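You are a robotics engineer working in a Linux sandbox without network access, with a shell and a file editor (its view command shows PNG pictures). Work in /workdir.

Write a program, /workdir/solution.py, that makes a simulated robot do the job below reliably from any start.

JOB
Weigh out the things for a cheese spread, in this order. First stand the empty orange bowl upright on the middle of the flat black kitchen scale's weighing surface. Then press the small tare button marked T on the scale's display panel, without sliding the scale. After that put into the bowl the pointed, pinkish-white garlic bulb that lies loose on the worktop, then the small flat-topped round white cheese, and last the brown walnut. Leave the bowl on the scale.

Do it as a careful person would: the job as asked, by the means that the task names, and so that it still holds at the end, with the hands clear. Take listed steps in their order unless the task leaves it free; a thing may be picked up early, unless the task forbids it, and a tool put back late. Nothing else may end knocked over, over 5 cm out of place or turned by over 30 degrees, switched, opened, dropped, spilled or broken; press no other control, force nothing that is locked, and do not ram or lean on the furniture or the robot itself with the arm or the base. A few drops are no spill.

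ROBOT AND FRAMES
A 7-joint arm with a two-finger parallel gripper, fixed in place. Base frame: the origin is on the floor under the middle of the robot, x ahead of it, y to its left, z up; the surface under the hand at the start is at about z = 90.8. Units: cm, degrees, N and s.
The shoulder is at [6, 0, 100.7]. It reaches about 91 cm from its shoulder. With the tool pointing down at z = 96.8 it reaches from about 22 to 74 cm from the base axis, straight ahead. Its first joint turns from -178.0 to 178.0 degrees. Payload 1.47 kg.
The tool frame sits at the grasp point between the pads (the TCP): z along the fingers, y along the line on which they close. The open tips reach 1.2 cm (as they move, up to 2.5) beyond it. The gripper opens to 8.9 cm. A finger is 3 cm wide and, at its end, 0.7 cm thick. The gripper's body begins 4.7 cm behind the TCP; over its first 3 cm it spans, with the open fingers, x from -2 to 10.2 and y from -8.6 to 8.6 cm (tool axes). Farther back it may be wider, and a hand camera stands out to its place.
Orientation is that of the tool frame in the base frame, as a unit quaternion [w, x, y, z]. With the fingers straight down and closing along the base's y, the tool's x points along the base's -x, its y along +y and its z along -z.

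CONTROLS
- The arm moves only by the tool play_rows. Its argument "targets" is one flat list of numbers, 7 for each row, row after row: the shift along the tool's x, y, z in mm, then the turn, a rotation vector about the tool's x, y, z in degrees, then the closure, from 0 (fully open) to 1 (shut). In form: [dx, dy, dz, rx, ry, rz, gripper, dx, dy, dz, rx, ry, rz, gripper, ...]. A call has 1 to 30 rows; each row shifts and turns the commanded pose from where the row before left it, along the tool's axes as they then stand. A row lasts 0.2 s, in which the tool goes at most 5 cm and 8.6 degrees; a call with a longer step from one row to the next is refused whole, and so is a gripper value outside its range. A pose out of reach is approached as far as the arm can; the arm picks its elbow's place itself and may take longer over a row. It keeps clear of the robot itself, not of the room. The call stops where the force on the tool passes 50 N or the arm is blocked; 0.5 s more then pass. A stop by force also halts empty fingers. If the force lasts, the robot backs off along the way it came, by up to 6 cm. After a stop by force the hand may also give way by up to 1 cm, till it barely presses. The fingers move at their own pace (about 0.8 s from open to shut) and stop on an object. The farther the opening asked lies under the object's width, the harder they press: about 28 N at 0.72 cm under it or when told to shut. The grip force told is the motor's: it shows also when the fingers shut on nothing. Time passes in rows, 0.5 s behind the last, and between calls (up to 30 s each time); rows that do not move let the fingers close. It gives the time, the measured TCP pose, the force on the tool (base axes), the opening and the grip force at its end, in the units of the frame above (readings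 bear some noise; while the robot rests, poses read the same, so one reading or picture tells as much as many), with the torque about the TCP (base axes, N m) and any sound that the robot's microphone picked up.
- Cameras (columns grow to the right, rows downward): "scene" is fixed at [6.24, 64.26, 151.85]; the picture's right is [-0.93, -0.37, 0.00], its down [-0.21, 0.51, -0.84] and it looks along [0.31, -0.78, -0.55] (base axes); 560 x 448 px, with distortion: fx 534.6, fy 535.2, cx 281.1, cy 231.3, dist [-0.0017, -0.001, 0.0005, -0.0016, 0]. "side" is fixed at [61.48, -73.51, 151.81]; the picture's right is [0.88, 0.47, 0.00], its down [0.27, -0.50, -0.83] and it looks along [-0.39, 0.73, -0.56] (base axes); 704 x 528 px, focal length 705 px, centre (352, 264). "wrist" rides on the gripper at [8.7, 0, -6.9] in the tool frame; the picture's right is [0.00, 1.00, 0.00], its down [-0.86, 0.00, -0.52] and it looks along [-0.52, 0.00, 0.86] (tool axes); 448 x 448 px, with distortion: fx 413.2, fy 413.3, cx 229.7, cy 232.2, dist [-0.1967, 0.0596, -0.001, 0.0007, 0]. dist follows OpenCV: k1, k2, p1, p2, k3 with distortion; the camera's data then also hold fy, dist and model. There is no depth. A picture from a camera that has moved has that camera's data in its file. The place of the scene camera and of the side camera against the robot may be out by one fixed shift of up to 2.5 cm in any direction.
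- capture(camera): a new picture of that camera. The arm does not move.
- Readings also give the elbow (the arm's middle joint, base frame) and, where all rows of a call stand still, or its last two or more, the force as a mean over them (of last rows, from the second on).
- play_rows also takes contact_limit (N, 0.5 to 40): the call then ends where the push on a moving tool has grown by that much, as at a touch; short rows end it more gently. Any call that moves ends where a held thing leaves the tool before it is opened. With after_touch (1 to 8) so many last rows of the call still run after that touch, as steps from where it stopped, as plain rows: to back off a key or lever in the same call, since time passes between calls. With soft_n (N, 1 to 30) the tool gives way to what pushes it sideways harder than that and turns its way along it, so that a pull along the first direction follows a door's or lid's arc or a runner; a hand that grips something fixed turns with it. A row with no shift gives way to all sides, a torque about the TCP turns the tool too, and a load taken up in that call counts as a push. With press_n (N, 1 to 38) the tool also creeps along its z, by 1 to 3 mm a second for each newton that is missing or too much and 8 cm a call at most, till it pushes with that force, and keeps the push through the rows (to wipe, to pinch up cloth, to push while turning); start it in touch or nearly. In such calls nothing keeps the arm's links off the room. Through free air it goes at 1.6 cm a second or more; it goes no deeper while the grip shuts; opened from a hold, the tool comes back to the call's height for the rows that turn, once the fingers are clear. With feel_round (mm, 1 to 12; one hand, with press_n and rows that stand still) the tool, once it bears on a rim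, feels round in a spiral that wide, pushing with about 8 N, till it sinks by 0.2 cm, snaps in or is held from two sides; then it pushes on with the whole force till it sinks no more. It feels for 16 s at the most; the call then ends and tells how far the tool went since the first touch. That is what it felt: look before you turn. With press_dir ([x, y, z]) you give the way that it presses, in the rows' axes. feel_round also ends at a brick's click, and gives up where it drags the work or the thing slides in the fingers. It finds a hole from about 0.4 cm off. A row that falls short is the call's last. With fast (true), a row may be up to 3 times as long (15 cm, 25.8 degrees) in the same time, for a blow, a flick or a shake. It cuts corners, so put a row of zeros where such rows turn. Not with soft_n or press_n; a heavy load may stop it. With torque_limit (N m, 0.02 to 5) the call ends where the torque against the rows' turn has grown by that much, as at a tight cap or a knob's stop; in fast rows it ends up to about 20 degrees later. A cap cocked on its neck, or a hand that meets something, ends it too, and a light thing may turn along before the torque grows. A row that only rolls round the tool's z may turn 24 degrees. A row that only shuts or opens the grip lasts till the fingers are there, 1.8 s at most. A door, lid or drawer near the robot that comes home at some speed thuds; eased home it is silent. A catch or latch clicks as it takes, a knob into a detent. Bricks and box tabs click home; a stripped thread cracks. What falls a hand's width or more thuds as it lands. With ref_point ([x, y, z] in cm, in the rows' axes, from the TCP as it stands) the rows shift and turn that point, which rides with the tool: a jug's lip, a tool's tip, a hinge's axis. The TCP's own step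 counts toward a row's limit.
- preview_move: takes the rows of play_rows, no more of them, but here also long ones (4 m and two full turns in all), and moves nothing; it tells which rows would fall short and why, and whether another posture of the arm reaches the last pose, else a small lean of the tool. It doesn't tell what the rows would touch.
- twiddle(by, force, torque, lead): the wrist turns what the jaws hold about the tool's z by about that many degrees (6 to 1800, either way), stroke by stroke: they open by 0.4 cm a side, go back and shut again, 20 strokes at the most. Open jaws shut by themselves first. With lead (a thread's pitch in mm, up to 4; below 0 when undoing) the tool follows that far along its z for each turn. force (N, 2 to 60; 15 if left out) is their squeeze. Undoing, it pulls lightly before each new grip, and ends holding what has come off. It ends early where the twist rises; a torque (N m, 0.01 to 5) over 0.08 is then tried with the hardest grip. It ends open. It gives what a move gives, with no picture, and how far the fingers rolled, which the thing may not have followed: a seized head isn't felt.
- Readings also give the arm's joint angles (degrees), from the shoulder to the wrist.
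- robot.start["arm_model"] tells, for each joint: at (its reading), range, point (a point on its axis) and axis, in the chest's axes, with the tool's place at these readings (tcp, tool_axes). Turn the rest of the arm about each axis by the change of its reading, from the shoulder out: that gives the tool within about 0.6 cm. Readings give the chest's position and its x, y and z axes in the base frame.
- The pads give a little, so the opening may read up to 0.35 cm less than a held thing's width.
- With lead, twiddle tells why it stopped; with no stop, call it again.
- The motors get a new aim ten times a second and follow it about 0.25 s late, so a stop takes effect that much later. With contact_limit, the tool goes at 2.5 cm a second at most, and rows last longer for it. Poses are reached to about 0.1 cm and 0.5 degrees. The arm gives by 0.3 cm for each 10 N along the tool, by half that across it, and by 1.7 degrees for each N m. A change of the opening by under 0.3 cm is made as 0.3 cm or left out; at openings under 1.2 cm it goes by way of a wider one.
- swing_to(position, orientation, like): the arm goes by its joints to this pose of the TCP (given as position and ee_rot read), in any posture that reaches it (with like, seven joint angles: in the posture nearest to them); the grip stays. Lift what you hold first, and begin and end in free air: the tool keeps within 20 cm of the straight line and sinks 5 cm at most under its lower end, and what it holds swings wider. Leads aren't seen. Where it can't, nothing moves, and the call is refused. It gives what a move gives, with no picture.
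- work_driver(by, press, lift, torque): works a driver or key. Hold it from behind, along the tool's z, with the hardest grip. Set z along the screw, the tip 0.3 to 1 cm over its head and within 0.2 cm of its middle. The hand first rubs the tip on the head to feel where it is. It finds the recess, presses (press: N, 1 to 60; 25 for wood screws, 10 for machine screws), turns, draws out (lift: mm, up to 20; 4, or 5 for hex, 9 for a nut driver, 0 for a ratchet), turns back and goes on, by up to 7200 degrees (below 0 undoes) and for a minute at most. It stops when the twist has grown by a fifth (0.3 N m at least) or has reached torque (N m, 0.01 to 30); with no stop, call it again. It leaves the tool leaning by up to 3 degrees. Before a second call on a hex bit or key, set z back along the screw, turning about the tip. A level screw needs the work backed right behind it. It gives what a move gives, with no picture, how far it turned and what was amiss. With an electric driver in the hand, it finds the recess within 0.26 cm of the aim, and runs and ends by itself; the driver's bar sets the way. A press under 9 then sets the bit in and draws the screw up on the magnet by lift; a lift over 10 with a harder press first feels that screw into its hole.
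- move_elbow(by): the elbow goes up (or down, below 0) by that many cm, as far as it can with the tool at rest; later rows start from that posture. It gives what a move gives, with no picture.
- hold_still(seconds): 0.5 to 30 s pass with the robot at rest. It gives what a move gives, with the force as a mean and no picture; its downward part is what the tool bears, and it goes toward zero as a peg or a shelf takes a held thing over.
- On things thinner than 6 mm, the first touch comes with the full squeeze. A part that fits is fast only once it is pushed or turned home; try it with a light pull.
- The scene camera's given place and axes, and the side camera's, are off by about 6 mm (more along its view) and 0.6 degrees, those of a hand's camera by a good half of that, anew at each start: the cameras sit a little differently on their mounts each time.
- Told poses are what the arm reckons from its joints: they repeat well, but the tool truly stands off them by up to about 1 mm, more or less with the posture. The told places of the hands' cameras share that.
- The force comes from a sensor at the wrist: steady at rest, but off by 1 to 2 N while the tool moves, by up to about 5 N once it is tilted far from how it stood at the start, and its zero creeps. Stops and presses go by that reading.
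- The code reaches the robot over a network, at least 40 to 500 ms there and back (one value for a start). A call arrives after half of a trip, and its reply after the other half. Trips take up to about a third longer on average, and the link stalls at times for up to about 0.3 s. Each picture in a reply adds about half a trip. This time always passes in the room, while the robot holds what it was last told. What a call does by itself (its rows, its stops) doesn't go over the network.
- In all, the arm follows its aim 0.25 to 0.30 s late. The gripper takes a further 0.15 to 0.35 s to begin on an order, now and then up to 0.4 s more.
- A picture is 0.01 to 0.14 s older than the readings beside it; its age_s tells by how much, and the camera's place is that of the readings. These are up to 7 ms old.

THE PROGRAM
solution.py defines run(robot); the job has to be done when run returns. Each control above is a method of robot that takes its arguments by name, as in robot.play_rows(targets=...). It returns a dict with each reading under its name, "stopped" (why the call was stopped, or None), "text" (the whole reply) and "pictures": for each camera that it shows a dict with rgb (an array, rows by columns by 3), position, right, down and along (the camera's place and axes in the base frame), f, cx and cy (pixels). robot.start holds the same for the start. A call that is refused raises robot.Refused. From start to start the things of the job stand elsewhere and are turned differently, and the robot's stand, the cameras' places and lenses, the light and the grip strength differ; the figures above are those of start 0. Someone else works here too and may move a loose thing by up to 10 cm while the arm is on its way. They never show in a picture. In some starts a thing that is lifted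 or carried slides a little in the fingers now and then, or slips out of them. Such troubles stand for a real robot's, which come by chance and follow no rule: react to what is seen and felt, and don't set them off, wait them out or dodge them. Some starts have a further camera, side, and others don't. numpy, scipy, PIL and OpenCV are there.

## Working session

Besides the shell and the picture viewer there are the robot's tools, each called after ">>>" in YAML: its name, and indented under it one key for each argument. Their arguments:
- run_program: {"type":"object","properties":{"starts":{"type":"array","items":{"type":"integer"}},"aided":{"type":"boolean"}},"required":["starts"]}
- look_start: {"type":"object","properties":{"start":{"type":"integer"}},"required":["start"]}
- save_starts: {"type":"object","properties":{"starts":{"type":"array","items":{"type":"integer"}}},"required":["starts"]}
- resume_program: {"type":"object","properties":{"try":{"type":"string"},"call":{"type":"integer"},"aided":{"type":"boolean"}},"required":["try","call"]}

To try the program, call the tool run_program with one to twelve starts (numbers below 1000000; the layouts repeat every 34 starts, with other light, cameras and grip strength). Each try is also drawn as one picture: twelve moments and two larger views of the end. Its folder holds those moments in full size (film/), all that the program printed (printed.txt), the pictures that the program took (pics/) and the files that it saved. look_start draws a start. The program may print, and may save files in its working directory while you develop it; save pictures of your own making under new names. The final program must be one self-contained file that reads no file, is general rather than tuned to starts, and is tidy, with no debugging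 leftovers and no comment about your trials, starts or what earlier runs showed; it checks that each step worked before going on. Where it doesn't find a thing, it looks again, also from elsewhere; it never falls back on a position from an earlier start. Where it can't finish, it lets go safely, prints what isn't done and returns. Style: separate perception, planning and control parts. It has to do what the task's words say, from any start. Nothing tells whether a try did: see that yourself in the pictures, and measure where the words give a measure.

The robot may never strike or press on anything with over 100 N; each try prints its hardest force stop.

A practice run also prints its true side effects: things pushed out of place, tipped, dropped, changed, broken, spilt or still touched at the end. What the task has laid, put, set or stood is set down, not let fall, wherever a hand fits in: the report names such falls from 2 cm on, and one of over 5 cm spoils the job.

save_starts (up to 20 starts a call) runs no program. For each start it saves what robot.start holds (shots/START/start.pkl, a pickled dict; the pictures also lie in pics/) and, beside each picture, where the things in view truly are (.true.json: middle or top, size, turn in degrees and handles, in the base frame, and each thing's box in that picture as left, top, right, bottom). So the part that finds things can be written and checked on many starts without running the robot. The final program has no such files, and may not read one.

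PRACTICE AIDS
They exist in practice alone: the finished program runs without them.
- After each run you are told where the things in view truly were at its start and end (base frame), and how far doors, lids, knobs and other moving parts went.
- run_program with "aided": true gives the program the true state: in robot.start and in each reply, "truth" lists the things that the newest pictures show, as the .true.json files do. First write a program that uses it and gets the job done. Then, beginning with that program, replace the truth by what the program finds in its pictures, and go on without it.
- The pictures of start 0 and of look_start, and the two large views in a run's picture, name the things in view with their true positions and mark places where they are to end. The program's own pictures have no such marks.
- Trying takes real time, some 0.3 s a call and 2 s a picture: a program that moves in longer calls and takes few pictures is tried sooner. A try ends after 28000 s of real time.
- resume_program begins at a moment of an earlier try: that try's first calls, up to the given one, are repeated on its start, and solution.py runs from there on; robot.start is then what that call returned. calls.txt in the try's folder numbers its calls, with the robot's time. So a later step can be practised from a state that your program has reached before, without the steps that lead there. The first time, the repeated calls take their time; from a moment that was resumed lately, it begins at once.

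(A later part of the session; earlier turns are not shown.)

>>> run_program:
  starts: [193,194,195,196,197,198,199,200,201,202,203,204]

```text
start 193: the program ran to its end; ended at 292 s after 206 calls; force stops 0; side effects: none; picture: runs/042_start193/film.png
truly, at the start (base frame, cm): cereal bowl middle [39.7, 39.6, 95.0], turned 20.0 degrees; kitchen scale pan top [28.1, 58.2, 93.3], turned -47.0 degrees; kitchen scale tare button middle [24.3, 47.1, 93.4], slid to -0.0 (shut 0.0, open 0.2); garlic middle [50.1, 15.1, 93.8], turned -178.0 degrees; goat cheese middle [57.6, 8.4, 93.0], turned 128.0 degrees; walnut middle [53.7, 34.1, 92.7], turned -85.0 degrees
truly, at the end (base frame, cm): cereal bowl middle [28.2, 58.5, 96.8], turned 54.0 degrees; kitchen scale pan top [28.1, 58.2, 93.3], turned -47.0 degrees; kitchen scale tare button middle [24.3, 47.1, 93.4], slid to -0.0 (shut 0.0, open 0.2); garlic middle [29.1, 60.1, 97.3], turned -78.0 degrees; goat cheese middle [27.3, 57.2, 97.8], turned 169.0 degrees; walnut middle [32.3, 60.2, 99.0], turned -137.0 degrees; kitchen scale middle [26.8, 57.0, 92.4], turned -47.0 degrees; wooden spoon middle [39.9, 76.2, 108.0], turned -137.0 degrees; garlic jar lid middle [57.5, 55.8, 107.1], turned -137.0 degrees; short spatula middle [46.9, 77.1, 105.2], turned -137.0 degrees; utensil pot middle [43.6, 77.0, 99.5], turned -137.0 degrees; long spatula middle [46.3, 79.5, 107.3], turned -137.0 degrees; garlic jar middle [57.5, 55.8, 98.5], turned -137.0 degrees; garlic middle [55.0, 58.1, 94.1], turned 70.0 degrees
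truly, parts that move: kitchen scale tare button slides from 0 (shut) to 2 (open) mm: -0 at the start, -0 to 2 on the way, -0 at the end
Done: the bowl stands on the tared scale with the garlic, the cheese and the walnut in it.

start 194: the program ran to its end; ended at 324 s after 209 calls; force stops 0; side effects: none; picture: runs/042_start194/film.png
truly, at the start (base frame, cm): cereal bowl middle [46.2, 22.4, 94.4], turned 8.0 degrees; kitchen scale pan top [27.8, 48.9, 92.7], turned -47.0 degrees; kitchen scale tare button middle [23.9, 37.8, 92.8], slid to -0.0 (shut 0.0, open 0.2); garlic middle [71.2, 9.0, 93.2], turned -116.0 degrees; goat cheese middle [58.1, -0.8, 92.4], turned -103.0 degrees; walnut middle [58.1, 28.6, 92.1], turned 50.0 degrees
truly, at the end (base frame, cm): cereal bowl middle [27.9, 48.7, 96.2], turned 55.0 degrees; kitchen scale pan top [27.8, 48.9, 92.7], turned -47.0 degrees; kitchen scale tare button middle [23.9, 37.8, 92.8], slid to -0.0 (shut 0.0, open 0.2); garlic middle [28.4, 50.4, 96.5], turned -68.0 degrees; goat cheese middle [27.7, 46.7, 97.5], turned -18.0 degrees; walnut middle [26.2, 52.3, 97.7], turned 127.0 degrees; kitchen scale middle [26.5, 47.7, 91.8], turned -47.0 degrees; garlic jar lid middle [57.3, 57.1, 106.5], turned -137.0 degrees; wooden spoon middle [39.8, 77.7, 107.3], turned -138.0 degrees; garlic jar middle [57.3, 57.1, 97.9], turned -137.0 degrees; garlic middle [54.7, 59.5, 93.5], turned 69.0 degrees
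truly, parts that move: kitchen scale tare button slides from 0 (shut) to 2 (open) mm: -0 at the start, -0 to 2 on the way, -0 at the end; air fryer timer dial turns from 0 (shut) to 270 (open) degrees: 0 at the start, 0 to 0 on the way, 0 at the end
Done: the bowl stands on the tared scale with the garlic, the cheese and the walnut in it.

start 195: the program ran to its end; ended at 302 s after 207 calls; force stops 0; side effects: none; picture: runs/042_start195/film.png
truly, at the start (base frame, cm): cereal bowl middle [23.8, 36.5, 94.5], turned 131.0 degrees; kitchen scale pan top [15.7, 62.7, 92.8], turned -47.0 degrees; kitchen scale tare button middle [11.9, 51.6, 92.9], slid to -0.0 (shut 0.0, open 0.2); garlic middle [37.0, 33.5, 93.3], turned -79.0 degrees; goat cheese middle [44.7, 22.0, 92.5], turned -21.0 degrees; walnut middle [54.1, 26.3, 92.2], turned -20.0 degrees
truly, at the end (base frame, cm): cereal bowl middle [16.1, 62.8, 96.3], turned 162.0 degrees; kitchen scale pan top [15.7, 62.7, 92.8], turned -47.0 degrees; kitchen scale tare button middle [11.9, 51.6, 92.9], slid to -0.0 (shut 0.0, open 0.2); garlic middle [16.7, 64.5, 96.8], turned -50.0 degrees; goat cheese middle [15.8, 61.3, 97.4], turned 17.0 degrees; walnut middle [13.2, 65.0, 96.7], turned 66.0 degrees; kitchen scale middle [14.4, 61.5, 91.9], turned -47.0 degrees
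truly, parts that move: kitchen scale tare button slides from 0 (shut) to 2 (open) mm: -0 at the start, -0 to 2 on the way, -0 at the end; cooker timer knob turns from 0 (shut) to 300 (open) degrees: 0 at the start, 0 to 0 on the way, 0 at the end
Done: the bowl stands on the tared scale with the garlic, the cheese and the walnut in it.

start 196: the program ran to its end; ended at 358 s after 214 calls; force stops 0; side effects: none; picture: runs/042_start196/film.png
truly, at the start (base frame, cm): cereal bowl middle [31.9, 28.9, 95.2], turned -64.0 degrees; kitchen scale pan top [21.8, 46.3, 93.5], turned -40.0 degrees; kitchen scale tare button middle [19.4, 34.8, 93.6], slid to -0.0 (shut 0.0, open 0.2); garlic middle [63.0, 11.3, 94.0], turned -85.0 degrees; goat cheese middle [53.6, 7.9, 93.2], turned 54.0 degrees; walnut middle [49.6, 25.0, 92.9], turned -78.0 degrees; kitchen scale middle [20.7, 45.0, 92.6], turned -40.0 degrees
truly, at the end (base frame, cm): cereal bowl middle [21.5, 46.7, 97.0], turned -38.0 degrees; kitchen scale pan top [21.8, 46.3, 93.5], turned -40.0 degrees; kitchen scale tare button middle [19.4, 34.8, 93.6], slid to -0.0 (shut 0.0, open 0.2); garlic middle [22.0, 48.3, 97.3], turned -63.0 degrees; goat cheese middle [20.9, 44.9, 98.3], turned 125.0 degrees; walnut middle [24.8, 48.8, 99.3], turned -128.0 degrees; kitchen scale middle [20.7, 45.0, 92.6], turned -40.0 degrees; garlic jar lid middle [42.0, 65.0, 107.3], turned -130.0 degrees; garlic jar middle [42.0, 65.0, 98.7], turned -130.0 degrees; garlic middle [39.2, 67.0, 94.3], turned 77.0 degrees
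truly, parts that move: kitchen scale tare button slides from 0 (shut) to 2 (open) mm: -0 at the start, -0 to 2 on the way, -0 at the end; air fryer timer dial turns from 0 (shut) to 270 (open) degrees: 0 at the start, 0 to 0 on the way, 0 at the end
Done: the bowl stands on the tared scale with the garlic, the cheese and the walnut in it.

start 197: the program ran to its end; ended at 336 s after 242 calls; force stops 0; side effects: none; picture: runs/042_start197/film.png
truly, at the start (base frame, cm): cereal bowl middle [17.3, 37.0, 95.0], turned -29.0 degrees; kitchen scale pan top [5.6, 54.5, 93.3], turned -42.0 degrees; kitchen scale tare button middle [2.8, 43.1, 93.4], slid to -0.0 (shut 0.0, open 0.2); garlic middle [37.5, 17.3, 93.8], turned -38.0 degrees; goat cheese middle [55.7, 8.5, 93.0], turned 180.0 degrees; walnut middle [23.6, 45.8, 92.7], turned 102.0 degrees; herb tin middle [48.4, 30.2, 93.8], turned -132.0 degrees
truly, at the end (base frame, cm): cereal bowl middle [5.5, 54.4, 96.8], turned -13.0 degrees; kitchen scale pan top [5.6, 54.5, 93.3], turned -42.0 degrees; kitchen scale tare button middle [2.8, 43.1, 93.4], slid to -0.0 (shut 0.0, open 0.2); garlic middle [5.7, 56.2, 97.3], turned -47.0 degrees; goat cheese middle [5.5, 52.8, 97.8], turned -57.0 degrees; walnut middle [2.6, 57.1, 98.6], turned 165.0 degrees; kitchen scale middle [4.4, 53.2, 92.4], turned -42.0 degrees; wooden spoon middle [28.7, 72.0, 107.9], turned -133.0 degrees; cooker timer knob middle [-23.8, 56.8, 85.1], turned to 0.0 degrees (shut 0.0, open 300.0); short spatula middle [35.6, 73.5, 105.1], turned -132.0 degrees
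truly, parts that move: kitchen scale tare button slides from 0 (shut) to 2 (open) mm: -0 at the start, -0 to 2 on the way, -0 at the end; cooker timer knob turns from 0 (shut) to 300 (open) degrees: 0 at the start, 0 to 0 on the way, 0 at the end; plate warmer knob turns from 0 (shut) to 160 (open) degrees: 0 at the start, 0 to 0 on the way, 0 at the end
Trying to put the cheese into the bowl: a move did not reach its end (stopped in row 15: the held thing left the tool; the commanded pose is now the measured one).
Done: the bowl stands on the tared scale with the garlic, the cheese and the walnut in it.

start 198: the program ran to its end; ended at 316 s after 223 calls; force stops 0; side effects: none; picture: runs/042_start198/film.png
truly, at the start (base frame, cm): cereal bowl middle [54.5, 13.0, 94.9], turned -175.0 degrees; kitchen scale pan top [53.9, 35.3, 93.2], turned -93.0 degrees; kitchen scale tare button middle [43.2, 30.4, 93.3], slid to -0.0 (shut 0.0, open 0.2); garlic middle [49.2, -3.7, 93.7], turned -83.0 degrees; goat cheese middle [36.2, -22.8, 92.9], turned -169.0 degrees; walnut middle [57.7, -22.8, 92.6], turned -91.0 degrees; kitchen scale middle [52.1, 35.4, 92.3], turned -93.0 degrees; herb tin middle [61.9, -13.2, 93.7], turned 177.0 degrees; garlic jar lid middle [79.0, -3.9, 107.0], turned 177.0 degrees; wooden spoon middle [81.7, 23.0, 107.8], turned 176.0 degrees
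truly, at the end (base frame, cm): cereal bowl middle [53.9, 35.4, 96.7], turned -145.0 degrees; kitchen scale pan top [53.9, 35.3, 93.2], turned -93.0 degrees; kitchen scale tare button middle [43.2, 30.4, 93.3], slid to -0.0 (shut 0.0, open 0.2); garlic middle [55.2, 36.3, 97.0], turned -47.0 degrees; goat cheese middle [52.4, 34.3, 97.9], turned -83.0 degrees; walnut middle [55.2, 39.2, 98.8], turned 68.0 degrees; kitchen scale middle [52.1, 35.4, 92.3], turned -93.0 degrees; wooden spoon middle [81.7, 23.0, 107.8], turned 176.0 degrees; cooker timer knob middle [36.9, 54.2, 85.0], turned to 0.0 degrees (shut 0.0, open 300.0); plate warmer knob middle [37.2, 60.4, 85.0], turned to 0.0 degrees (shut 0.0, open 160.0)
truly, parts that move: kitchen scale tare button slides from 0 (shut) to 2 (open) mm: -0 at the start, -0 to 2 on the way, -0 at the end; cooker timer knob turns from 0 (shut) to 300 (open) degrees: 0 at the start, 0 to 0 on the way, 0 at the end; plate warmer knob turns from 0 (shut) to 160 (open) degrees: 0 at the start, 0 to 0 on the way, 0 at the end; tall oven knob turns from 0 (shut) to 220 (open) degrees: 0 at the start, 0 to 0 on the way, 0 at the end; front right ring knob turns from 0 (shut) to 170 (open) degrees: 0 at the start, 0 to 0 on the way, 0 at the end; back right ring knob turns from 0 (shut) to 170 (open) degrees: 0 at the start, 0 to 0 on the way, 0 at the end
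Done: the bowl stands on the tared scale with the garlic, the cheese and the walnut in it.

start 199: the program ran to its end; ended at 342 s after 211 calls; force stops 0; side effects: none; picture: runs/042_start199/film.png
truly, at the start (base frame, cm): cereal bowl middle [42.4, 36.9, 94.2], turned -109.0 degrees; kitchen scale pan top [22.3, 43.8, 92.5], turned -43.0 degrees; kitchen scale tare button middle [19.3, 32.4, 92.6], slid to -0.0 (shut 0.0, open 0.2); garlic middle [47.8, 9.4, 93.0], turned -69.0 degrees; goat cheese middle [62.3, 3.0, 92.2], turned -60.0 degrees; walnut middle [71.3, 11.8, 91.9], turned -124.0 degrees; kitchen scale middle [21.0, 42.4, 91.6], turned -43.0 degrees
truly, at the end (base frame, cm): cereal bowl middle [22.2, 43.8, 96.0], turned -80.0 degrees; kitchen scale pan top [22.3, 43.8, 92.5], turned -43.0 degrees; kitchen scale tare button middle [19.3, 32.4, 92.6], slid to -0.0 (shut 0.0, open 0.2); garlic middle [22.5, 45.5, 96.3], turned -61.0 degrees; goat cheese middle [22.4, 41.8, 97.3], turned 14.0 degrees; walnut middle [20.6, 47.6, 98.9], turned -54.0 degrees; kitchen scale middle [21.0, 42.4, 91.6], turned -43.0 degrees; garlic jar lid middle [48.3, 56.8, 106.3], turned -133.0 degrees; garlic jar middle [48.3, 56.8, 97.7], turned -133.0 degrees; wooden spoon middle [29.2, 76.0, 107.1], turned -133.0 degrees; garlic middle [45.5, 59.0, 93.3], turned 74.0 degrees
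truly, parts that move: kitchen scale tare button slides from 0 (shut) to 2 (open) mm: -0 at the start, -0 to 2 on the way, -0 at the end; air fryer timer dial turns from 0 (shut) to 270 (open) degrees: 0 at the start, 0 to 0 on the way, 0 at the end; air fryer heat dial turns from 0 (shut) to 240 (open) degrees: 0 at the start, 0 to 0 on the way, 0 at the end; air fryer drawer slides from 0 (shut) to 210 (open) mm: 0 at the start, 0 to 0 on the way, 0 at the end
Done: the bowl stands on the tared scale with the garlic, the cheese and the walnut in it.

start 200: the program ran to its end; ended at 363 s after 224 calls; force stops 0; side effects: none; picture: runs/042_start200/film.png
truly, at the start (base frame, cm): cereal bowl middle [28.1, 39.9, 95.3], turned -42.0 degrees; kitchen scale pan top [7.0, 47.0, 93.6], turned -38.0 degrees; kitchen scale tare button middle [4.8, 35.5, 93.7], slid to -0.0 (shut 0.0, open 0.2); garlic middle [36.7, 17.4, 94.1], turned -126.0 degrees; goat cheese middle [51.1, 8.3, 93.3], turned 113.0 degrees; walnut middle [44.3, 32.3, 93.0], turned -59.0 degrees; garlic jar lid middle [46.4, 61.4, 107.4], turned -128.0 degrees; kitchen scale middle [5.8, 45.6, 92.7], turned -38.0 degrees; herb tin middle [51.3, 25.6, 94.1], turned -128.0 degrees; garlic jar middle [46.4, 61.4, 98.8], turned -128.0 degrees; garlic middle [43.5, 63.3, 94.4], turned 78.0 degrees; garlic middle [50.9, 59.3, 94.1], turned -52.0 degrees; wooden spoon middle [26.0, 79.1, 108.2], turned -129.0 degrees
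truly, at the end (base frame, cm): cereal bowl middle [6.8, 46.9, 97.1], turned -11.0 degrees; kitchen scale pan top [7.0, 47.0, 93.6], turned -38.0 degrees; kitchen scale tare button middle [4.8, 35.5, 93.7], slid to -0.0 (shut 0.0, open 0.2); garlic middle [7.3, 48.7, 97.6], turned -65.0 degrees; goat cheese middle [7.0, 45.2, 98.2], turned -174.0 degrees; walnut middle [3.7, 48.5, 98.0], turned -77.0 degrees; kitchen scale middle [5.8, 45.6, 92.7], turned -38.0 degrees
truly, parts that move: kitchen scale tare button slides from 0 (shut) to 2 (open) mm: -0 at the start, -0 to 2 on the way, -0 at the end; cooker timer knob turns from 0 (shut) to 300 (open) degrees: 0 at the start, 0 to 0 on the way, 0 at the end; plate warmer knob turns from 0 (shut) to 160 (open) degrees: 0 at the start, 0 to 0 on the way, 0 at the end; tall oven knob turns from 0 (shut) to 220 (open) degrees: 0 at the start, 0 to 0 on the way, 0 at the end; front right ring knob turns from 0 (shut) to 170 (open) degrees: 0 at the start, 0 to 0 on the way, 0 at the end; back right ring knob turns from 0 (shut) to 170 (open) degrees: 0 at the start, 0 to 0 on the way, 0 at the end
Done: the bowl stands on the tared scale with the garlic, the cheese and the walnut in it.

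start 201: the program ran to its end; ended at 374 s after 212 calls; force stops 0; side effects: none; picture: runs/042_start201/film.png
truly, at the start (base frame, cm): cereal bowl middle [42.4, 22.4, 93.9], turned 18.0 degrees; kitchen scale pan top [33.0, 46.7, 92.2], turned -43.0 degrees; kitchen scale tare button middle [29.9, 35.3, 92.3], slid to -0.0 (shut 0.0, open 0.2); garlic middle [75.0, 1.8, 92.7], turned 157.0 degrees; goat cheese middle [81.5, 9.9, 91.9], turned -8.0 degrees; walnut middle [59.2, 24.8, 91.5], turned 92.0 degrees; kitchen scale middle [31.7, 45.4, 91.3], turned -43.0 degrees
truly, at the end (base frame, cm): cereal bowl middle [32.8, 46.7, 95.7], turned 33.0 degrees; kitchen scale pan top [33.0, 46.7, 92.2], turned -43.0 degrees; kitchen scale tare button middle [29.9, 35.3, 92.3], slid to -0.0 (shut 0.0, open 0.2); garlic middle [33.3, 47.9, 96.0], turned -175.0 degrees; goat cheese middle [30.3, 44.4, 98.0], turned 0.0 degrees; walnut middle [31.9, 50.4, 97.4], turned 91.0 degrees; kitchen scale middle [31.7, 45.4, 91.3], turned -43.0 degrees; garlic jar lid middle [56.4, 62.0, 106.0], turned -133.0 degrees; garlic jar middle [56.4, 62.0, 97.4], turned -133.0 degrees; garlic middle [53.7, 64.2, 93.0], turned 74.0 degrees
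truly, parts that move: kitchen scale tare button slides from 0 (shut) to 2 (open) mm: -0 at the start, -0 to 2 on the way, -0 at the end; air fryer timer dial turns from 0 (shut) to 270 (open) degrees: 0 at the start, 0 to 0 on the way, 0 at the end; air fryer drawer slides from 0 (shut) to 210 (open) mm: 0 at the start, 0 to 0 on the way, 0 at the end; air fryer heat dial turns from 0 (shut) to 240 (open) degrees: 0 at the start, 0 to 0 on the way, 0 at the end
Done: the bowl stands on the tared scale with the garlic, the cheese and the walnut in it.

start 202: the program ran to its end; ended at 285 s after 212 calls; force stops 0; side effects: none; picture: runs/042_start202/film.png
truly, at the start (base frame, cm): cereal bowl middle [63.1, -9.6, 95.1], turned -14.0 degrees; kitchen scale pan top [61.2, 12.8, 93.4], turned -96.0 degrees; kitchen scale tare button middle [50.2, 8.5, 93.5], slid to -0.0 (shut 0.0, open 0.2); garlic middle [48.7, -21.1, 93.9], turned 140.0 degrees; goat cheese middle [54.7, -36.3, 93.1], turned 100.0 degrees; walnut middle [58.1, -24.7, 92.7], turned 116.0 degrees
truly, at the end (base frame, cm): cereal bowl middle [61.2, 13.2, 96.9], turned 1.0 degrees; kitchen scale pan top [61.2, 12.8, 93.4], turned -96.0 degrees; kitchen scale tare button middle [50.2, 8.5, 93.5], slid to -0.0 (shut 0.0, open 0.2); garlic middle [62.9, 13.5, 97.2], turned -128.0 degrees; goat cheese middle [59.4, 13.1, 98.0], turned 132.0 degrees; walnut middle [64.9, 11.3, 99.3], turned 161.0 degrees; kitchen scale middle [59.4, 13.0, 92.5], turned -96.0 degrees; wooden spoon middle [89.6, 10.6, 108.0], turned 173.0 degrees
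truly, parts that move: kitchen scale tare button slides from 0 (shut) to 2 (open) mm: -0 at the start, -0 to 2 on the way, -0 at the end; cooker timer knob turns from 0 (shut) to 300 (open) degrees: 0 at the start, 0 to 0 on the way, 0 at the end
Done: the bowl stands on the tared scale with the garlic, the cheese and the walnut in it.

start 203: the program ran to its end; ended at 317 s after 209 calls; force stops 0; side effects: none; picture: runs/042_start203/film.png
truly, at the start (base frame, cm): cereal bowl middle [41.9, 51.7, 93.9], turned -67.0 degrees; kitchen scale pan top [18.1, 63.3, 92.2], turned -43.0 degrees; kitchen scale tare button middle [15.0, 52.0, 92.4], slid to -0.0 (shut 0.0, open 0.2); garlic middle [54.9, 15.4, 92.8], turned -142.0 degrees; goat cheese middle [56.4, 28.2, 91.9], turned -75.0 degrees; walnut middle [52.4, 35.3, 91.6], turned -125.0 degrees
truly, at the end (base frame, cm): cereal bowl middle [18.0, 63.2, 95.7], turned -38.0 degrees; kitchen scale pan top [18.1, 63.3, 92.2], turned -43.0 degrees; kitchen scale tare button middle [15.0, 52.0, 92.4], slid to -0.0 (shut 0.0, open 0.2); garlic middle [18.5, 64.9, 96.2], turned -62.0 degrees; goat cheese middle [17.4, 61.7, 96.7], turned -75.0 degrees; walnut middle [21.6, 65.8, 98.0], turned -124.0 degrees; kitchen scale middle [16.9, 62.0, 91.3], turned -43.0 degrees; garlic jar lid middle [46.3, 74.2, 106.0], turned -133.0 degrees; garlic jar middle [46.3, 74.2, 97.4], turned -133.0 degrees; garlic middle [43.6, 76.4, 93.0], turned 74.0 degrees
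truly, parts that move: kitchen scale tare button slides from 0 (shut) to 2 (open) mm: -0 at the start, -0 to 2 on the way, -0 at the end
Done: the bowl stands on the tared scale with the garlic, the cheese and the walnut in it.

start 204: the program ran to its end; ended at 294 s after 209 calls; force stops 0; side effects: none; picture: runs/042_start204/film.png
truly, at the start (base frame, cm): cereal bowl middle [52.2, -6.0, 94.3], turned -92.0 degrees; kitchen scale pan top [40.1, 23.9, 92.6], turned -89.0 degrees; kitchen scale tare button middle [29.7, 18.4, 92.7], slid to -0.0 (shut 0.0, open 0.2); garlic middle [34.2, -36.4, 93.1], turned -135.0 degrees; goat cheese middle [38.9, -27.1, 92.3], turned 127.0 degrees; walnut middle [40.6, -15.7, 92.0], turned -99.0 degrees; kitchen scale middle [38.3, 23.9, 91.7], turned -89.0 degrees; wooden spoon middle [74.7, 29.2, 107.3], turned -180.0 degrees
truly, at the end (base frame, cm): cereal bowl middle [40.1, 24.0, 96.1], turned -62.0 degrees; kitchen scale pan top [40.1, 23.9, 92.6], turned -89.0 degrees; kitchen scale tare button middle [29.7, 18.4, 92.7], slid to -0.0 (shut 0.0, open 0.2); garlic middle [41.5, 25.0, 96.5], turned -106.0 degrees; goat cheese middle [38.7, 22.6, 97.4], turned 170.0 degrees; walnut middle [41.2, 27.9, 97.8], turned 92.0 degrees; kitchen scale middle [38.3, 23.9, 91.7], turned -89.0 degrees
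truly, parts that move: kitchen scale tare button slides from 0 (shut) to 2 (open) mm: -0 at the start, -0 to 2 on the way, -0 at the end; cooker timer knob turns from 0 (shut) to 300 (open) degrees: 0 at the start, 0 to 0 on the way, 0 at the end; plate warmer knob turns from 0 (shut) to 160 (open) degrees: 0 at the start, 0 to 0 on the way, 0 at the end; tall oven knob turns from 0 (shut) to 220 (open) degrees: 0 at the start, 0 to 0 on the way, 0 at the end
Done: the bowl stands on the tared scale with the garlic, the cheese and the walnut in it.
```

>>> run_program:
  starts: [205,206,207,208,209,210,211,212,213,214,215]

```text
start 205: the program ran to its end; ended at 340 s after 236 calls; force stops 0; side effects: none; picture: runs/043_start205/film.png
truly, at the start (base frame, cm): cereal bowl middle [45.1, 16.6, 94.5], turned -171.0 degrees; kitchen scale pan top [28.5, 42.5, 92.8], turned -50.0 degrees; kitchen scale tare button middle [24.1, 31.6, 92.9], slid to -0.0 (shut 0.0, open 0.2); garlic middle [69.9, 3.0, 93.3], turned -128.0 degrees; goat cheese middle [53.8, -8.0, 92.5], turned 7.0 degrees; walnut middle [53.0, 6.4, 92.2], turned 21.0 degrees; kitchen scale middle [27.2, 41.3, 91.9], turned -50.0 degrees
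truly, at the end (base frame, cm): cereal bowl middle [28.6, 42.6, 96.3], turned -141.0 degrees; kitchen scale pan top [28.5, 42.5, 92.8], turned -50.0 degrees; kitchen scale tare button middle [24.1, 31.6, 92.9], slid to -0.0 (shut 0.0, open 0.2); garlic middle [29.6, 44.2, 96.7], turned 3.0 degrees; goat cheese middle [27.8, 41.2, 97.3], turned 73.0 degrees; walnut middle [32.6, 42.5, 97.2], turned 55.0 degrees; kitchen scale middle [27.2, 41.3, 91.9], turned -50.0 degrees; garlic jar lid middle [58.2, 49.4, 106.6], turned -140.0 degrees; wooden spoon middle [41.9, 70.9, 107.4], turned -141.0 degrees; garlic jar middle [58.2, 49.4, 98.0], turned -140.0 degrees; garlic middle [55.8, 51.9, 93.6], turned 66.0 degrees
truly, parts that move: kitchen scale tare button slides from 0 (shut) to 2 (open) mm: -0 at the start, -0 to 2 on the way, -0 at the end; cooker timer knob turns from 0 (shut) to 300 (open) degrees: 0 at the start, 0 to 0 on the way, 0 at the end
Done: the bowl stands on the tared scale with the garlic, the cheese and the walnut in it.

start 206: the program ran to its end; ended at 319 s after 207 calls; force stops 0; side effects: none; picture: runs/043_start206/film.png
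truly, at the start (base frame, cm): cereal bowl middle [30.5, 26.6, 94.3], turned 148.0 degrees; kitchen scale pan top [23.3, 61.4, 92.6], turned -42.0 degrees; kitchen scale tare button middle [20.4, 50.0, 92.7], slid to -0.0 (shut 0.0, open 0.2); garlic middle [23.2, 38.2, 93.1], turned -40.0 degrees; goat cheese middle [52.2, 11.4, 92.3], turned -98.0 degrees; walnut middle [50.9, 25.4, 91.9], turned -37.0 degrees
truly, at the end (base frame, cm): cereal bowl middle [23.3, 61.3, 96.1], turned 163.0 degrees; kitchen scale pan top [23.3, 61.4, 92.6], turned -42.0 degrees; kitchen scale tare button middle [20.4, 50.0, 92.7], slid to -0.0 (shut 0.0, open 0.2); garlic middle [24.1, 62.8, 96.4], turned -55.0 degrees; goat cheese middle [22.9, 59.6, 97.1], turned -37.0 degrees; walnut middle [21.3, 64.7, 97.4], turned 148.0 degrees; kitchen scale middle [22.1, 60.0, 91.7], turned -42.0 degrees; wooden spoon middle [32.9, 79.4, 107.2], turned -132.0 degrees; garlic jar lid middle [52.1, 60.5, 106.4], turned -132.0 degrees; short spatula middle [39.8, 80.9, 104.4], turned -132.0 degrees; long spatula middle [39.0, 83.3, 106.5], turned -132.0 degrees; utensil pot middle [36.5, 80.5, 98.8], turned -132.0 degrees; garlic jar middle [52.1, 60.5, 97.8], turned -132.0 degrees; garlic middle [49.4, 62.6, 93.4], turned 75.0 degrees; garlic middle [56.4, 58.1, 93.1], turned -55.0 degrees; garlic middle [55.7, 62.4, 93.2], turned 8.0 degrees
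truly, parts that move: kitchen scale tare button slides from 0 (shut) to 2 (open) mm: -0 at the start, -0 to 2 on the way, -0 at the end
Done: the bowl stands on the tared scale with the garlic, the cheese and the walnut in it.

start 207: the program ran to its end; ended at 309 s after 213 calls; force stops 0; side effects: none; picture: runs/043_start207/film.png
truly, at the start (base frame, cm): cereal bowl middle [26.4, 43.6, 95.4], turned 157.0 degrees; kitchen scale pan top [19.3, 66.1, 93.7], turned -46.0 degrees; kitchen scale tare button middle [15.6, 54.9, 93.8], slid to -0.0 (shut 0.0, open 0.2); garlic middle [38.5, 30.4, 94.2], turned -41.0 degrees; goat cheese middle [67.8, 8.1, 93.4], turned 61.0 degrees; walnut middle [58.2, 27.3, 93.0], turned 144.0 degrees
truly, at the end (base frame, cm): cereal bowl middle [19.2, 66.0, 97.2], turned -157.0 degrees; kitchen scale pan top [19.3, 66.1, 93.7], turned -46.0 degrees; kitchen scale tare button middle [15.6, 54.9, 93.8], slid to -0.0 (shut 0.0, open 0.2); garlic middle [19.6, 67.8, 97.6], turned -53.0 degrees; goat cheese middle [19.0, 64.4, 98.2], turned 156.0 degrees; walnut middle [16.5, 69.6, 98.7], turned -37.0 degrees; kitchen scale middle [18.0, 64.8, 92.8], turned -46.0 degrees; wooden spoon middle [41.4, 84.0, 108.3], turned -137.0 degrees
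truly, parts that move: kitchen scale tare button slides from 0 (shut) to 2 (open) mm: -0 at the start, -0 to 2 on the way, -0 at the end; cooker timer knob turns from 0 (shut) to 300 (open) degrees: 0 at the start, 0 to 0 on the way, 0 at the end
Done: the bowl stands on the tared scale with the garlic, the cheese and the walnut in it.

start 208: the program ran to its end; ended at 362 s after 209 calls; force stops 0; side effects: none; picture: runs/043_start208/film.png
truly, at the start (base frame, cm): cereal bowl middle [39.4, 35.2, 94.7], turned 82.0 degrees; kitchen scale pan top [20.4, 47.0, 93.0], turned -41.0 degrees; kitchen scale tare button middle [17.8, 35.6, 93.1], slid to -0.0 (shut 0.0, open 0.2); garlic middle [60.5, -4.0, 93.5], turned 112.0 degrees; goat cheese middle [70.0, 7.6, 92.7], turned -117.0 degrees; walnut middle [40.4, 10.3, 92.4], turned -84.0 degrees; herb tin middle [63.8, 23.9, 93.5], turned -131.0 degrees
truly, at the end (base frame, cm): cereal bowl middle [20.2, 47.1, 96.5], turned 98.0 degrees; kitchen scale pan top [20.4, 47.0, 93.0], turned -41.0 degrees; kitchen scale tare button middle [17.8, 35.6, 93.1], slid to -0.0 (shut 0.0, open 0.2); garlic middle [20.4, 48.4, 96.9], turned 115.0 degrees; goat cheese middle [19.4, 45.2, 97.9], turned -46.0 degrees; walnut middle [23.5, 49.5, 98.3], turned -148.0 degrees; kitchen scale middle [19.3, 45.7, 92.1], turned -41.0 degrees; garlic jar lid middle [47.1, 60.0, 106.8], turned -131.0 degrees; wooden spoon middle [27.4, 78.5, 107.6], turned -131.0 degrees; garlic jar middle [47.1, 60.0, 98.2], turned -131.0 degrees; garlic middle [44.3, 62.0, 93.8], turned 76.0 degrees
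truly, parts that move: kitchen scale tare button slides from 0 (shut) to 2 (open) mm: -0 at the start, -0 to 2 on the way, -0 at the end; air fryer drawer slides from 0 (shut) to 210 (open) mm: 0 at the start, 0 to 0 on the way, 0 at the end
Done: the bowl stands on the tared scale with the garlic, the cheese and the walnut in it.

start 209: the program ran to its end; ended at 377 s after 212 calls; force stops 0; side effects: none; picture: runs/043_start209/film.png
truly, at the start (base frame, cm): cereal bowl middle [49.6, 37.3, 93.7], turned -154.0 degrees; kitchen scale pan top [31.5, 45.6, 92.0], turned -48.0 degrees; kitchen scale tare button middle [27.5, 34.5, 92.1], slid to -0.0 (shut 0.0, open 0.2); garlic middle [55.0, 9.4, 92.5], turned 57.0 degrees; goat cheese middle [64.0, -4.5, 91.7], turned 66.0 degrees; walnut middle [65.5, 21.9, 91.4], turned -98.0 degrees
truly, at the end (base frame, cm): cereal bowl middle [31.6, 45.2, 95.5], turned -137.0 degrees; kitchen scale pan top [31.5, 45.6, 92.0], turned -48.0 degrees; kitchen scale tare button middle [27.5, 34.5, 92.1], slid to -0.0 (shut 0.0, open 0.2); garlic middle [31.8, 46.6, 95.8], turned 97.0 degrees; goat cheese middle [31.1, 43.5, 96.7], turned 149.0 degrees; walnut middle [35.4, 46.6, 96.6], turned -57.0 degrees; kitchen scale middle [30.2, 44.4, 91.1], turned -48.0 degrees; garlic jar lid middle [60.1, 54.5, 105.8], turned -138.0 degrees; wooden spoon middle [43.0, 75.4, 106.6], turned -139.0 degrees; garlic jar middle [60.1, 54.5, 97.2], turned -138.0 degrees; garlic middle [57.6, 56.9, 92.8], turned 69.0 degrees
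truly, parts that move: kitchen scale tare button slides from 0 (shut) to 2 (open) mm: -0 at the start, -0 to 2 on the way, -0 at the end
Done: the bowl stands on the tared scale with the garlic, the cheese and the walnut in it.

start 210: the program ran to its end; ended at 354 s after 206 calls; force stops 0; side effects: none; picture: runs/043_start210/film.png
truly, at the start (base frame, cm): cereal bowl middle [37.3, 31.4, 94.5], turned -55.0 degrees; kitchen scale pan top [27.8, 49.5, 92.8], turned -50.0 degrees; kitchen scale tare button middle [23.3, 38.6, 92.9], slid to -0.0 (shut 0.0, open 0.2); garlic middle [48.5, 35.9, 93.3], turned 128.0 degrees; goat cheese middle [64.6, 7.0, 92.5], turned 130.0 degrees; walnut middle [43.3, 11.0, 92.1], turned -115.0 degrees; herb tin middle [66.8, 19.6, 93.3], turned -140.0 degrees
truly, at the end (base frame, cm): cereal bowl middle [27.7, 49.4, 96.3], turned -24.0 degrees; kitchen scale pan top [27.8, 49.5, 92.8], turned -50.0 degrees; kitchen scale tare button middle [23.3, 38.6, 92.9], slid to -0.0 (shut 0.0, open 0.2); garlic middle [27.6, 51.3, 96.6], turned 97.0 degrees; goat cheese middle [27.5, 47.9, 97.2], turned 168.0 degrees; walnut middle [30.9, 51.5, 98.3], turned -136.0 degrees; kitchen scale middle [26.4, 48.4, 91.9], turned -50.0 degrees; wooden spoon middle [43.8, 74.6, 107.4], turned -140.0 degrees; garlic jar lid middle [60.2, 53.1, 106.6], turned -140.0 degrees; garlic jar middle [60.2, 53.1, 98.0], turned -140.0 degrees
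truly, parts that move: kitchen scale tare button slides from 0 (shut) to 2 (open) mm: -0 at the start, -0 to 2 on the way, -0 at the end
Done: the bowl stands on the tared scale with the garlic, the cheese and the walnut in it.

start 211: the program ran to its end; ended at 426 s after 301 calls; force stops 0; side effects: none; picture: runs/043_start211/film.png
truly, at the start (base frame, cm): cereal bowl middle [20.4, 47.1, 95.3], turned 84.0 degrees; kitchen scale pan top [10.8, 64.8, 93.6], turned -43.0 degrees; kitchen scale tare button middle [7.7, 53.4, 93.7], slid to -0.0 (shut 0.0, open 0.2); garlic middle [38.0, 23.7, 94.1], turned -161.0 degrees; goat cheese middle [67.9, 19.0, 93.3], turned 169.0 degrees; walnut middle [37.3, 49.9, 93.0], turned 76.0 degrees
truly, at the end (base frame, cm): cereal bowl middle [10.5, 64.7, 97.1], turned 87.0 degrees; kitchen scale pan top [10.8, 64.8, 93.6], turned -43.0 degrees; kitchen scale tare button middle [7.7, 53.4, 93.7], slid to -0.0 (shut 0.0, open 0.2); garlic middle [10.3, 66.0, 97.5], turned -106.0 degrees; goat cheese middle [10.4, 62.6, 98.6], turned 148.0 degrees; walnut middle [13.6, 67.3, 98.8], turned 45.0 degrees; kitchen scale middle [9.6, 63.5, 92.7], turned -43.0 degrees; wooden spoon middle [29.2, 86.5, 108.2], turned -134.0 degrees; garlic jar lid middle [48.0, 67.0, 107.4], turned -133.0 degrees; short spatula middle [36.2, 87.8, 105.4], turned -134.0 degrees
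truly, parts that move: kitchen scale tare button slides from 0 (shut) to 2 (open) mm: -0 at the start, -0 to 2 on the way, -0 at the end; cooker timer knob turns from 0 (shut) to 300 (open) degrees: 0 at the start, 0 to 0 on the way, 0 at the end; air fryer timer dial turns from 0 (shut) to 270 (open) degrees: 0 at the start, 0 to 0 on the way, 0 at the end; air fryer drawer slides from 0 (shut) to 210 (open) mm: 0 at the start, 0 to 0 on the way, 0 at the end; air fryer heat dial turns from 0 (shut) to 240 (open) degrees: 0 at the start, 0 to 0 on the way, 0 at the end
Trying to put the cheese into the bowl: the cheese does not seem to be where it was.
Trying to put the cheese into the bowl: a move did not reach its end (stopped in row 24: the held thing left the tool; the commanded pose is now the measured one).
Trying to put the cheese into the bowl: a move did not reach its end (stopped in row 9: the held thing left the tool; the commanded pose is now the measured one).
Done: the bowl stands on the tared scale with the garlic, the cheese and the walnut in it.

start 212: the program ran to its end; ended at 322 s after 231 calls; force stops 0; side effects: none; picture: runs/043_start212/film.png
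truly, at the start (base frame, cm): cereal bowl middle [36.8, 24.8, 94.5], turned 20.0 degrees; kitchen scale pan top [29.3, 50.0, 92.8], turned -48.0 degrees; kitchen scale tare button middle [25.3, 39.0, 92.9], slid to -0.0 (shut 0.0, open 0.2); garlic middle [45.2, 13.2, 93.3], turned 71.0 degrees; goat cheese middle [67.1, -6.6, 92.5], turned -166.0 degrees; walnut middle [57.0, 4.6, 92.2], turned -13.0 degrees; herb tin middle [69.5, 21.6, 93.3], turned -138.0 degrees
truly, at the end (base frame, cm): cereal bowl middle [29.3, 50.1, 96.3], turned 50.0 degrees; kitchen scale pan top [29.3, 50.0, 92.8], turned -48.0 degrees; kitchen scale tare button middle [25.3, 39.0, 92.9], slid to -0.0 (shut 0.0, open 0.2); garlic middle [29.7, 51.5, 96.7], turned 119.0 degrees; goat cheese middle [28.2, 48.5, 97.6], turned -71.0 degrees; walnut middle [26.8, 53.3, 98.0], turned 127.0 degrees; kitchen scale middle [28.0, 48.8, 91.9], turned -48.0 degrees; garlic jar lid middle [59.5, 57.2, 106.6], turned -138.0 degrees; wooden spoon middle [42.3, 78.0, 107.4], turned -138.0 degrees; garlic jar middle [59.5, 57.2, 98.0], turned -138.0 degrees; garlic middle [57.0, 59.6, 93.6], turned 69.0 degrees
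truly, parts that move: kitchen scale tare button slides from 0 (shut) to 2 (open) mm: -0 at the start, -0 to 2 on the way, -0 at the end; cooker timer knob turns from 0 (shut) to 300 (open) degrees: 0 at the start, 0 to 0 on the way, 0 at the end; air fryer timer dial turns from 0 (shut) to 270 (open) degrees: 0 at the start, 0 to 0 on the way, 0 at the end; air fryer drawer slides from 0 (shut) to 210 (open) mm: 0 at the start, 0 to 0 on the way, 0 at the end
Trying to put the cheese into the bowl: the cheese does not seem to be where it was.
Done: the bowl stands on the tared scale with the garlic, the cheese and the walnut in it.

start 213: the program ran to its end; ended at 338 s after 245 calls; force stops 0; side effects: none; picture: runs/043_start213/film.png
truly, at the start (base frame, cm): cereal bowl middle [32.6, 20.2, 93.5], turned 171.0 degrees; kitchen scale pan top [39.7, 40.7, 91.8], turned -84.0 degrees; kitchen scale tare button middle [29.9, 34.1, 91.9], slid to -0.0 (shut 0.0, open 0.2); garlic middle [50.1, 12.5, 92.3], turned -95.0 degrees; goat cheese middle [56.4, -25.3, 91.5], turned 177.0 degrees; walnut middle [41.4, 3.2, 91.2], turned 177.0 degrees; kitchen scale middle [37.9, 40.5, 90.9], turned -84.0 degrees; wooden spoon middle [68.8, 36.4, 106.4], turned -174.0 degrees; garlic jar lid middle [70.6, 9.5, 105.6], turned -174.0 degrees; short spatula middle [75.0, 33.0, 103.6], turned -174.0 degrees; long spatula middle [75.9, 35.3, 105.8], turned -174.0 degrees; utensil pot middle [72.2, 34.9, 98.0], turned -174.0 degrees; garlic jar middle [70.6, 9.5, 97.0], turned -174.0 degrees; garlic middle [69.9, 12.9, 92.6], turned 33.0 degrees; herb tin middle [55.7, -5.8, 92.3], turned 6.0 degrees
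truly, at the end (base frame, cm): cereal bowl middle [39.6, 40.8, 95.3], turned -171.0 degrees; kitchen scale pan top [39.7, 40.7, 91.8], turned -84.0 degrees; kitchen scale tare button middle [30.0, 34.1, 91.9], slid to -0.0 (shut 0.0, open 0.2); garlic middle [40.9, 41.7, 95.6], turned -91.0 degrees; goat cheese middle [38.1, 39.6, 96.5], turned -93.0 degrees; walnut middle [43.6, 41.4, 97.8], turned -161.0 degrees; kitchen scale middle [37.9, 40.5, 90.9], turned -84.0 degrees; wooden spoon middle [68.8, 36.4, 106.4], turned -174.0 degrees; cooker timer knob middle [19.4, 59.8, 83.6], turned to 0.0 degrees (shut 0.0, open 300.0); short spatula middle [75.0, 33.0, 103.6], turned -174.0 degrees
truly, parts that move: kitchen scale tare button slides from 0 (shut) to 2 (open) mm: -0 at the start, -0 to 2 on the way, -0 at the end; cooker timer knob turns from 0 (shut) to 300 (open) degrees: 0 at the start, 0 to 0 on the way, 0 at the end; plate warmer knob turns from 0 (shut) to 160 (open) degrees: 0 at the start, 0 to 0 on the way, 0 at the end; tall oven knob turns from 0 (shut) to 220 (open) degrees: 0 at the start, 0 to 0 on the way, 0 at the end
Trying to put the cheese into the bowl: a move did not reach its end (stopped in row 6: the held thing left the tool; the commanded pose is now the measured one).
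Done: the bowl stands on the tared scale with the garlic, the cheese and the walnut in it.

start 214: the program ran to its end; ended at 340 s after 229 calls; force stops 0; side effects: none; picture: runs/043_start214/film.png
truly, at the start (base frame, cm): cereal bowl middle [28.8, 29.3, 93.5], turned 2.0 degrees; kitchen scale pan top [25.5, 58.7, 91.8], turned -50.0 degrees; kitchen scale tare button middle [21.0, 47.8, 91.9], slid to -0.0 (shut 0.0, open 0.2); garlic middle [41.5, 10.6, 92.3], turned -135.0 degrees; goat cheese middle [54.7, 9.2, 91.5], turned -2.0 degrees; walnut middle [42.7, 34.5, 91.2], turned 59.0 degrees; kitchen scale middle [24.1, 57.6, 90.9], turned -50.0 degrees; garlic jar lid middle [52.9, 52.8, 105.6], turned -140.0 degrees
truly, at the end (base frame, cm): cereal bowl middle [25.3, 58.5, 95.3], turned 29.0 degrees; kitchen scale pan top [25.5, 58.7, 91.8], turned -50.0 degrees; kitchen scale tare button middle [21.0, 47.8, 91.9], slid to -0.0 (shut 0.0, open 0.2); garlic middle [25.9, 60.2, 95.7], turned -65.0 degrees; goat cheese middle [24.5, 57.0, 96.4], turned 92.0 degrees; walnut middle [29.1, 59.3, 96.3], turned 66.0 degrees; kitchen scale middle [24.1, 57.6, 90.9], turned -50.0 degrees; wooden spoon middle [36.6, 74.3, 106.4], turned -141.0 degrees; garlic jar lid middle [52.9, 52.8, 105.6], turned -140.0 degrees; short spatula middle [43.7, 74.8, 103.6], turned -141.0 degrees; long spatula middle [43.2, 77.2, 105.8], turned -140.0 degrees; utensil pot middle [40.4, 74.9, 98.0], turned -140.0 degrees; garlic jar middle [52.9, 52.8, 97.0], turned -140.0 degrees; garlic middle [50.5, 55.3, 92.6], turned 66.0 degrees; garlic middle [56.8, 49.8, 92.4], turned -64.0 degrees; garlic middle [56.7, 54.1, 92.5], turned 0.0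 degrees
truly, parts that move: kitchen scale tare button slides from 0 (shut) to 2 (open) mm: -0 at the start, -0 to 2 on the way, -0 at the end; cooker timer knob turns from 0 (shut) to 300 (open) degrees: 0 at the start, 0 to 0 on the way, 0 at the end
Trying to put the cheese into the bowl: the cheese does not seem to be where it was.
Done: the bowl stands on the tared scale with the garlic, the cheese and the walnut in it.

start 215: the program ran to its end; ended at 1210 s after 939 calls; force stops 0; side effects: none; picture: runs/043_start215/film.png
truly, at the start (base frame, cm): cereal bowl middle [44.9, 29.4, 94.2], turned 8.0 degrees; kitchen scale pan top [26.5, 43.9, 92.5], turned -46.0 degrees; kitchen scale tare button middle [22.9, 32.7, 92.6], slid to -0.0 (shut 0.0, open 0.2); garlic middle [33.1, 20.6, 93.0], turned 120.0 degrees; goat cheese middle [37.9, 13.4, 92.2], turned -27.0 degrees; walnut middle [70.2, 8.1, 91.9], turned -46.0 degrees; herb tin middle [67.7, 17.0, 93.0], turned -136.0 degrees
truly, at the end (base frame, cm): cereal bowl middle [26.6, 43.9, 96.0], turned 38.0 degrees; kitchen scale pan top [26.5, 43.9, 92.5], turned -46.0 degrees; kitchen scale tare button middle [22.9, 32.7, 92.6], slid to -0.0 (shut 0.0, open 0.2); garlic middle [27.4, 45.0, 96.4], turned 76.0 degrees; goat cheese middle [25.9, 42.2, 97.2], turned -11.0 degrees; walnut middle [70.2, 8.1, 91.9], turned -46.0 degrees; kitchen scale middle [25.3, 42.7, 91.6], turned -46.0 degrees; garlic jar lid middle [53.3, 55.5, 106.3], turned -136.0 degrees; garlic jar middle [53.3, 55.5, 97.7], turned -136.0 degrees; garlic middle [50.7, 57.8, 93.3], turned 71.0 degrees
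truly, parts that move: kitchen scale tare button slides from 0 (shut) to 2 (open) mm: -0 at the start, -0 to 2 on the way, -0 at the end
Trying to put the cheese into the bowl: it was not found on the worktop.
Trying to put the cheese into the bowl: it was not found on the worktop.
Trying to put the cheese into the bowl: it was not found on the worktop.
Trying to put the cheese into the bowl: it was not found on the worktop.
Trying to put the cheese into the bowl: it was not found on the worktop.
Trying to put the cheese into the bowl: it was not found on the worktop.
Trying to put the cheese into the bowl: it was not found on the worktop.
Trying to put the cheese into the bowl: it was not found on the worktop.
Not done: put the cheese into the bowl; put the walnut into the bowl; leave the bowl on the scale.
```

View /workdir/runs/042_start197/film.png

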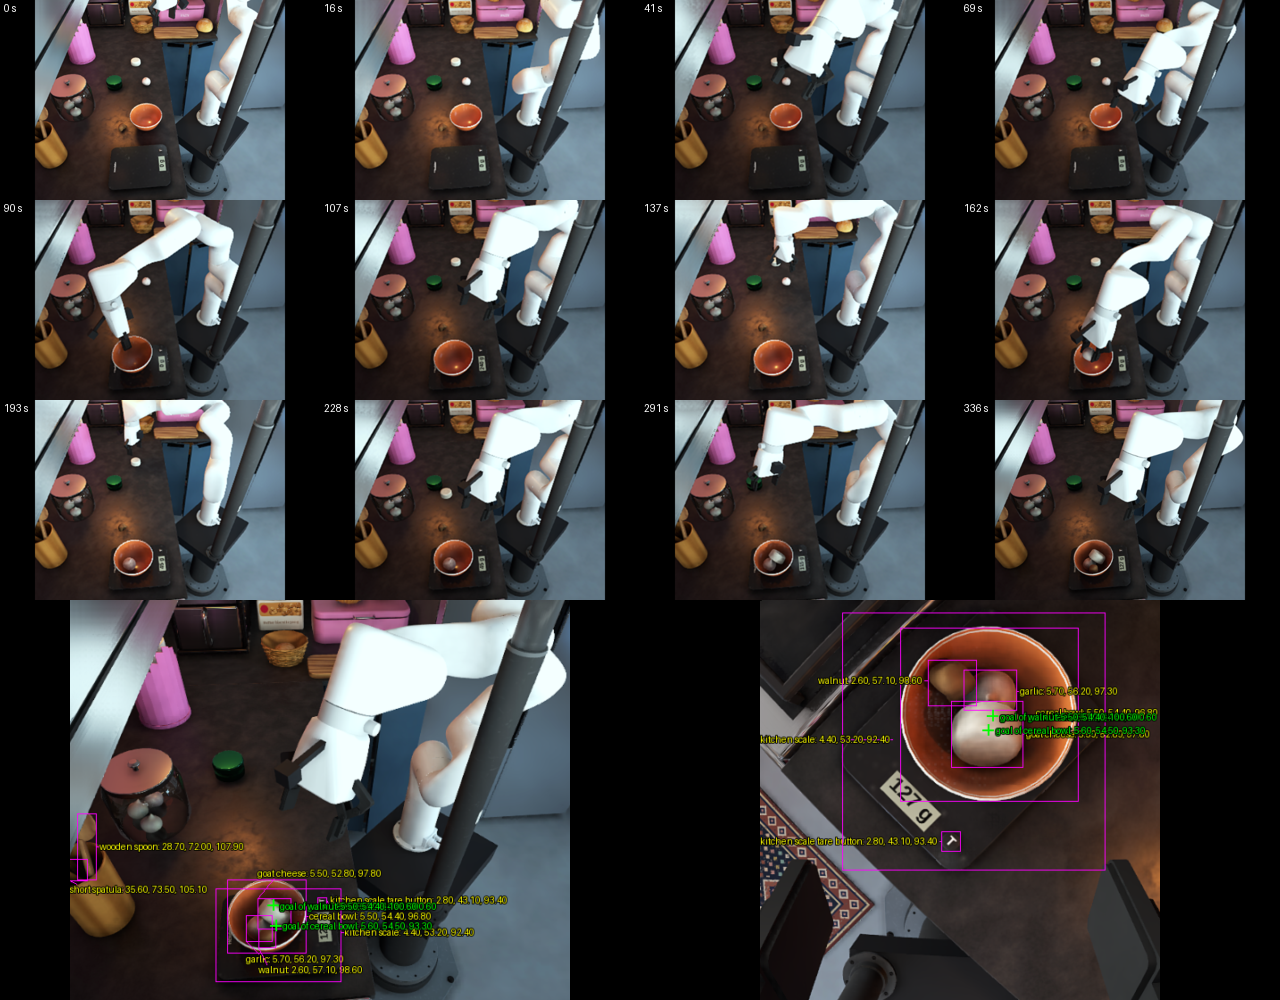

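```bash
cd /workdir && ls dev/parts && wc -l dev/parts/*.py && cat dev/build.sh && sed -n 95,215p runs/043_start215/calls.txt | cut -c1-220
```

```text
a_base.py
b_perception.py
c_perception2.py
d_planning.py
e_control.py
f_job.py
  155 dev/parts/a_base.py
  154 dev/parts/b_perception.py
  367 dev/parts/c_perception2.py
  326 dev/parts/d_planning.py
  123 dev/parts/e_control.py
  429 dev/parts/f_job.py
 1554 total
#!/bin/bash
cd /workdir
cat dev/parts/*.py > /tmp/final.py
if [ "$1" = final ]; then cp /tmp/final.py solution.py; else cat /tmp/final.py dev/debug.py > solution.py; fi
python3 -c "import solution" && wc -l /tmp/final.py
95 157.3 s preview_move
96 159.2 s play_rows
97 161.7 s play_rows
98 162.0 s capture
99 162.7 s preview_move
100 164.7 s play_rows
101 165.0 s capture
102 165.6 s preview_move
103 168.7 s play_rows
104 169.1 s capture
105 169.9 s preview_move
106 174.8 s play_rows
107 176.0 s move_elbow
108 176.4 s capture
109 178.1 s play_rows
110 179.8 s play_rows
111 180.2 s capture
112 184.7 s play_rows
113 186.4 s play_rows
114 187.7 s play_rows
115 188.9 s play_rows
116 190.7 s play_rows
117 192.2 s play_rows
118 195.0 s preview_move
119 198.5 s play_rows
120 198.8 s capture
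121 202.8 s play_rows
122 209.2 s play_rows
123 210.3 s play_rows
124 212.1 s play_rows
125 213.9 s play_rows
126 215.4 s play_rows
127 217.3 s play_rows
128 217.8 s preview_move
129 219.7 s play_rows
130 221.4 s play_rows
131 221.7 s capture
132 222.5 s preview_move
133 224.8 s play_rows
134 225.1 s capture
135 225.7 s preview_move
136 228.9 s play_rows
137 229.2 s capture
138 229.9 s preview_move
139 233.6 s play_rows
140 234.9 s move_elbow
141 235.2 s capture
142 236.8 s play_rows
143 238.2 s play_rows
144 238.6 s capture
145 242.0 s play_rows
146 243.9 s play_rows
147 245.2 s play_rows
148 246.7 s play_rows
149 248.5 s play_rows
150 250.2 s play_rows
151 252.1 s play_rows
152 253.9 s play_rows
153 255.1 s play_rows
154 257.7 s play_rows
155 259.5 s play_rows
156 261.3 s play_rows
157 263.1 s play_rows
158 265.9 s preview_move
159 269.7 s play_rows
160 270.0 s capture
161 273.0 s play_rows
162 279.9 s play_rows
163 281.4 s play_rows
164 282.6 s play_rows
165 284.3 s play_rows
166 286.2 s play_rows
167 287.9 s play_rows
168 289.7 s play_rows
169 290.3 s preview_move
170 291.9 s play_rows
171 293.8 s play_rows
172 294.1 s capture
173 294.8 s preview_move
174 296.1 s play_rows
175 296.4 s capture
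176 297.1 s preview_move
177 300.9 s play_rows
178 301.3 s capture
179 301.9 s preview_move
180 307.0 s play_rows
181 307.3 s capture
182 307.9 s preview_move
183 311.1 s play_rows
184 311.4 s capture
185 311.9 s preview_move
186 313.8 s play_rows
187 314.2 s capture
188 314.7 s preview_move
189 316.4 s play_rows
190 318.3 s swing_to
191 320.5 s swing_to
192 320.8 s capture
193 323.4 s swing_to
194 323.7 s capture
195 325.5 s swing_to
196 325.8 s capture
197 328.4 s swing_to
198 328.8 s capture
199 330.8 s swing_to
200 331.1 s capture
201 332.9 s swing_to
202 333.2 s capture
203 336.1 s swing_to
204 336.5 s capture
205 338.1 s swing_to
206 338.4 s capture
207 340.0 s swing_to
208 340.4 s capture
209 342.0 s swing_to
210 342.4 s capture
211 343.9 s swing_to
212 344.3 s capture
213 346.0 s swing_to
214 346.3 s capture
215 347.9 s swing_to
```

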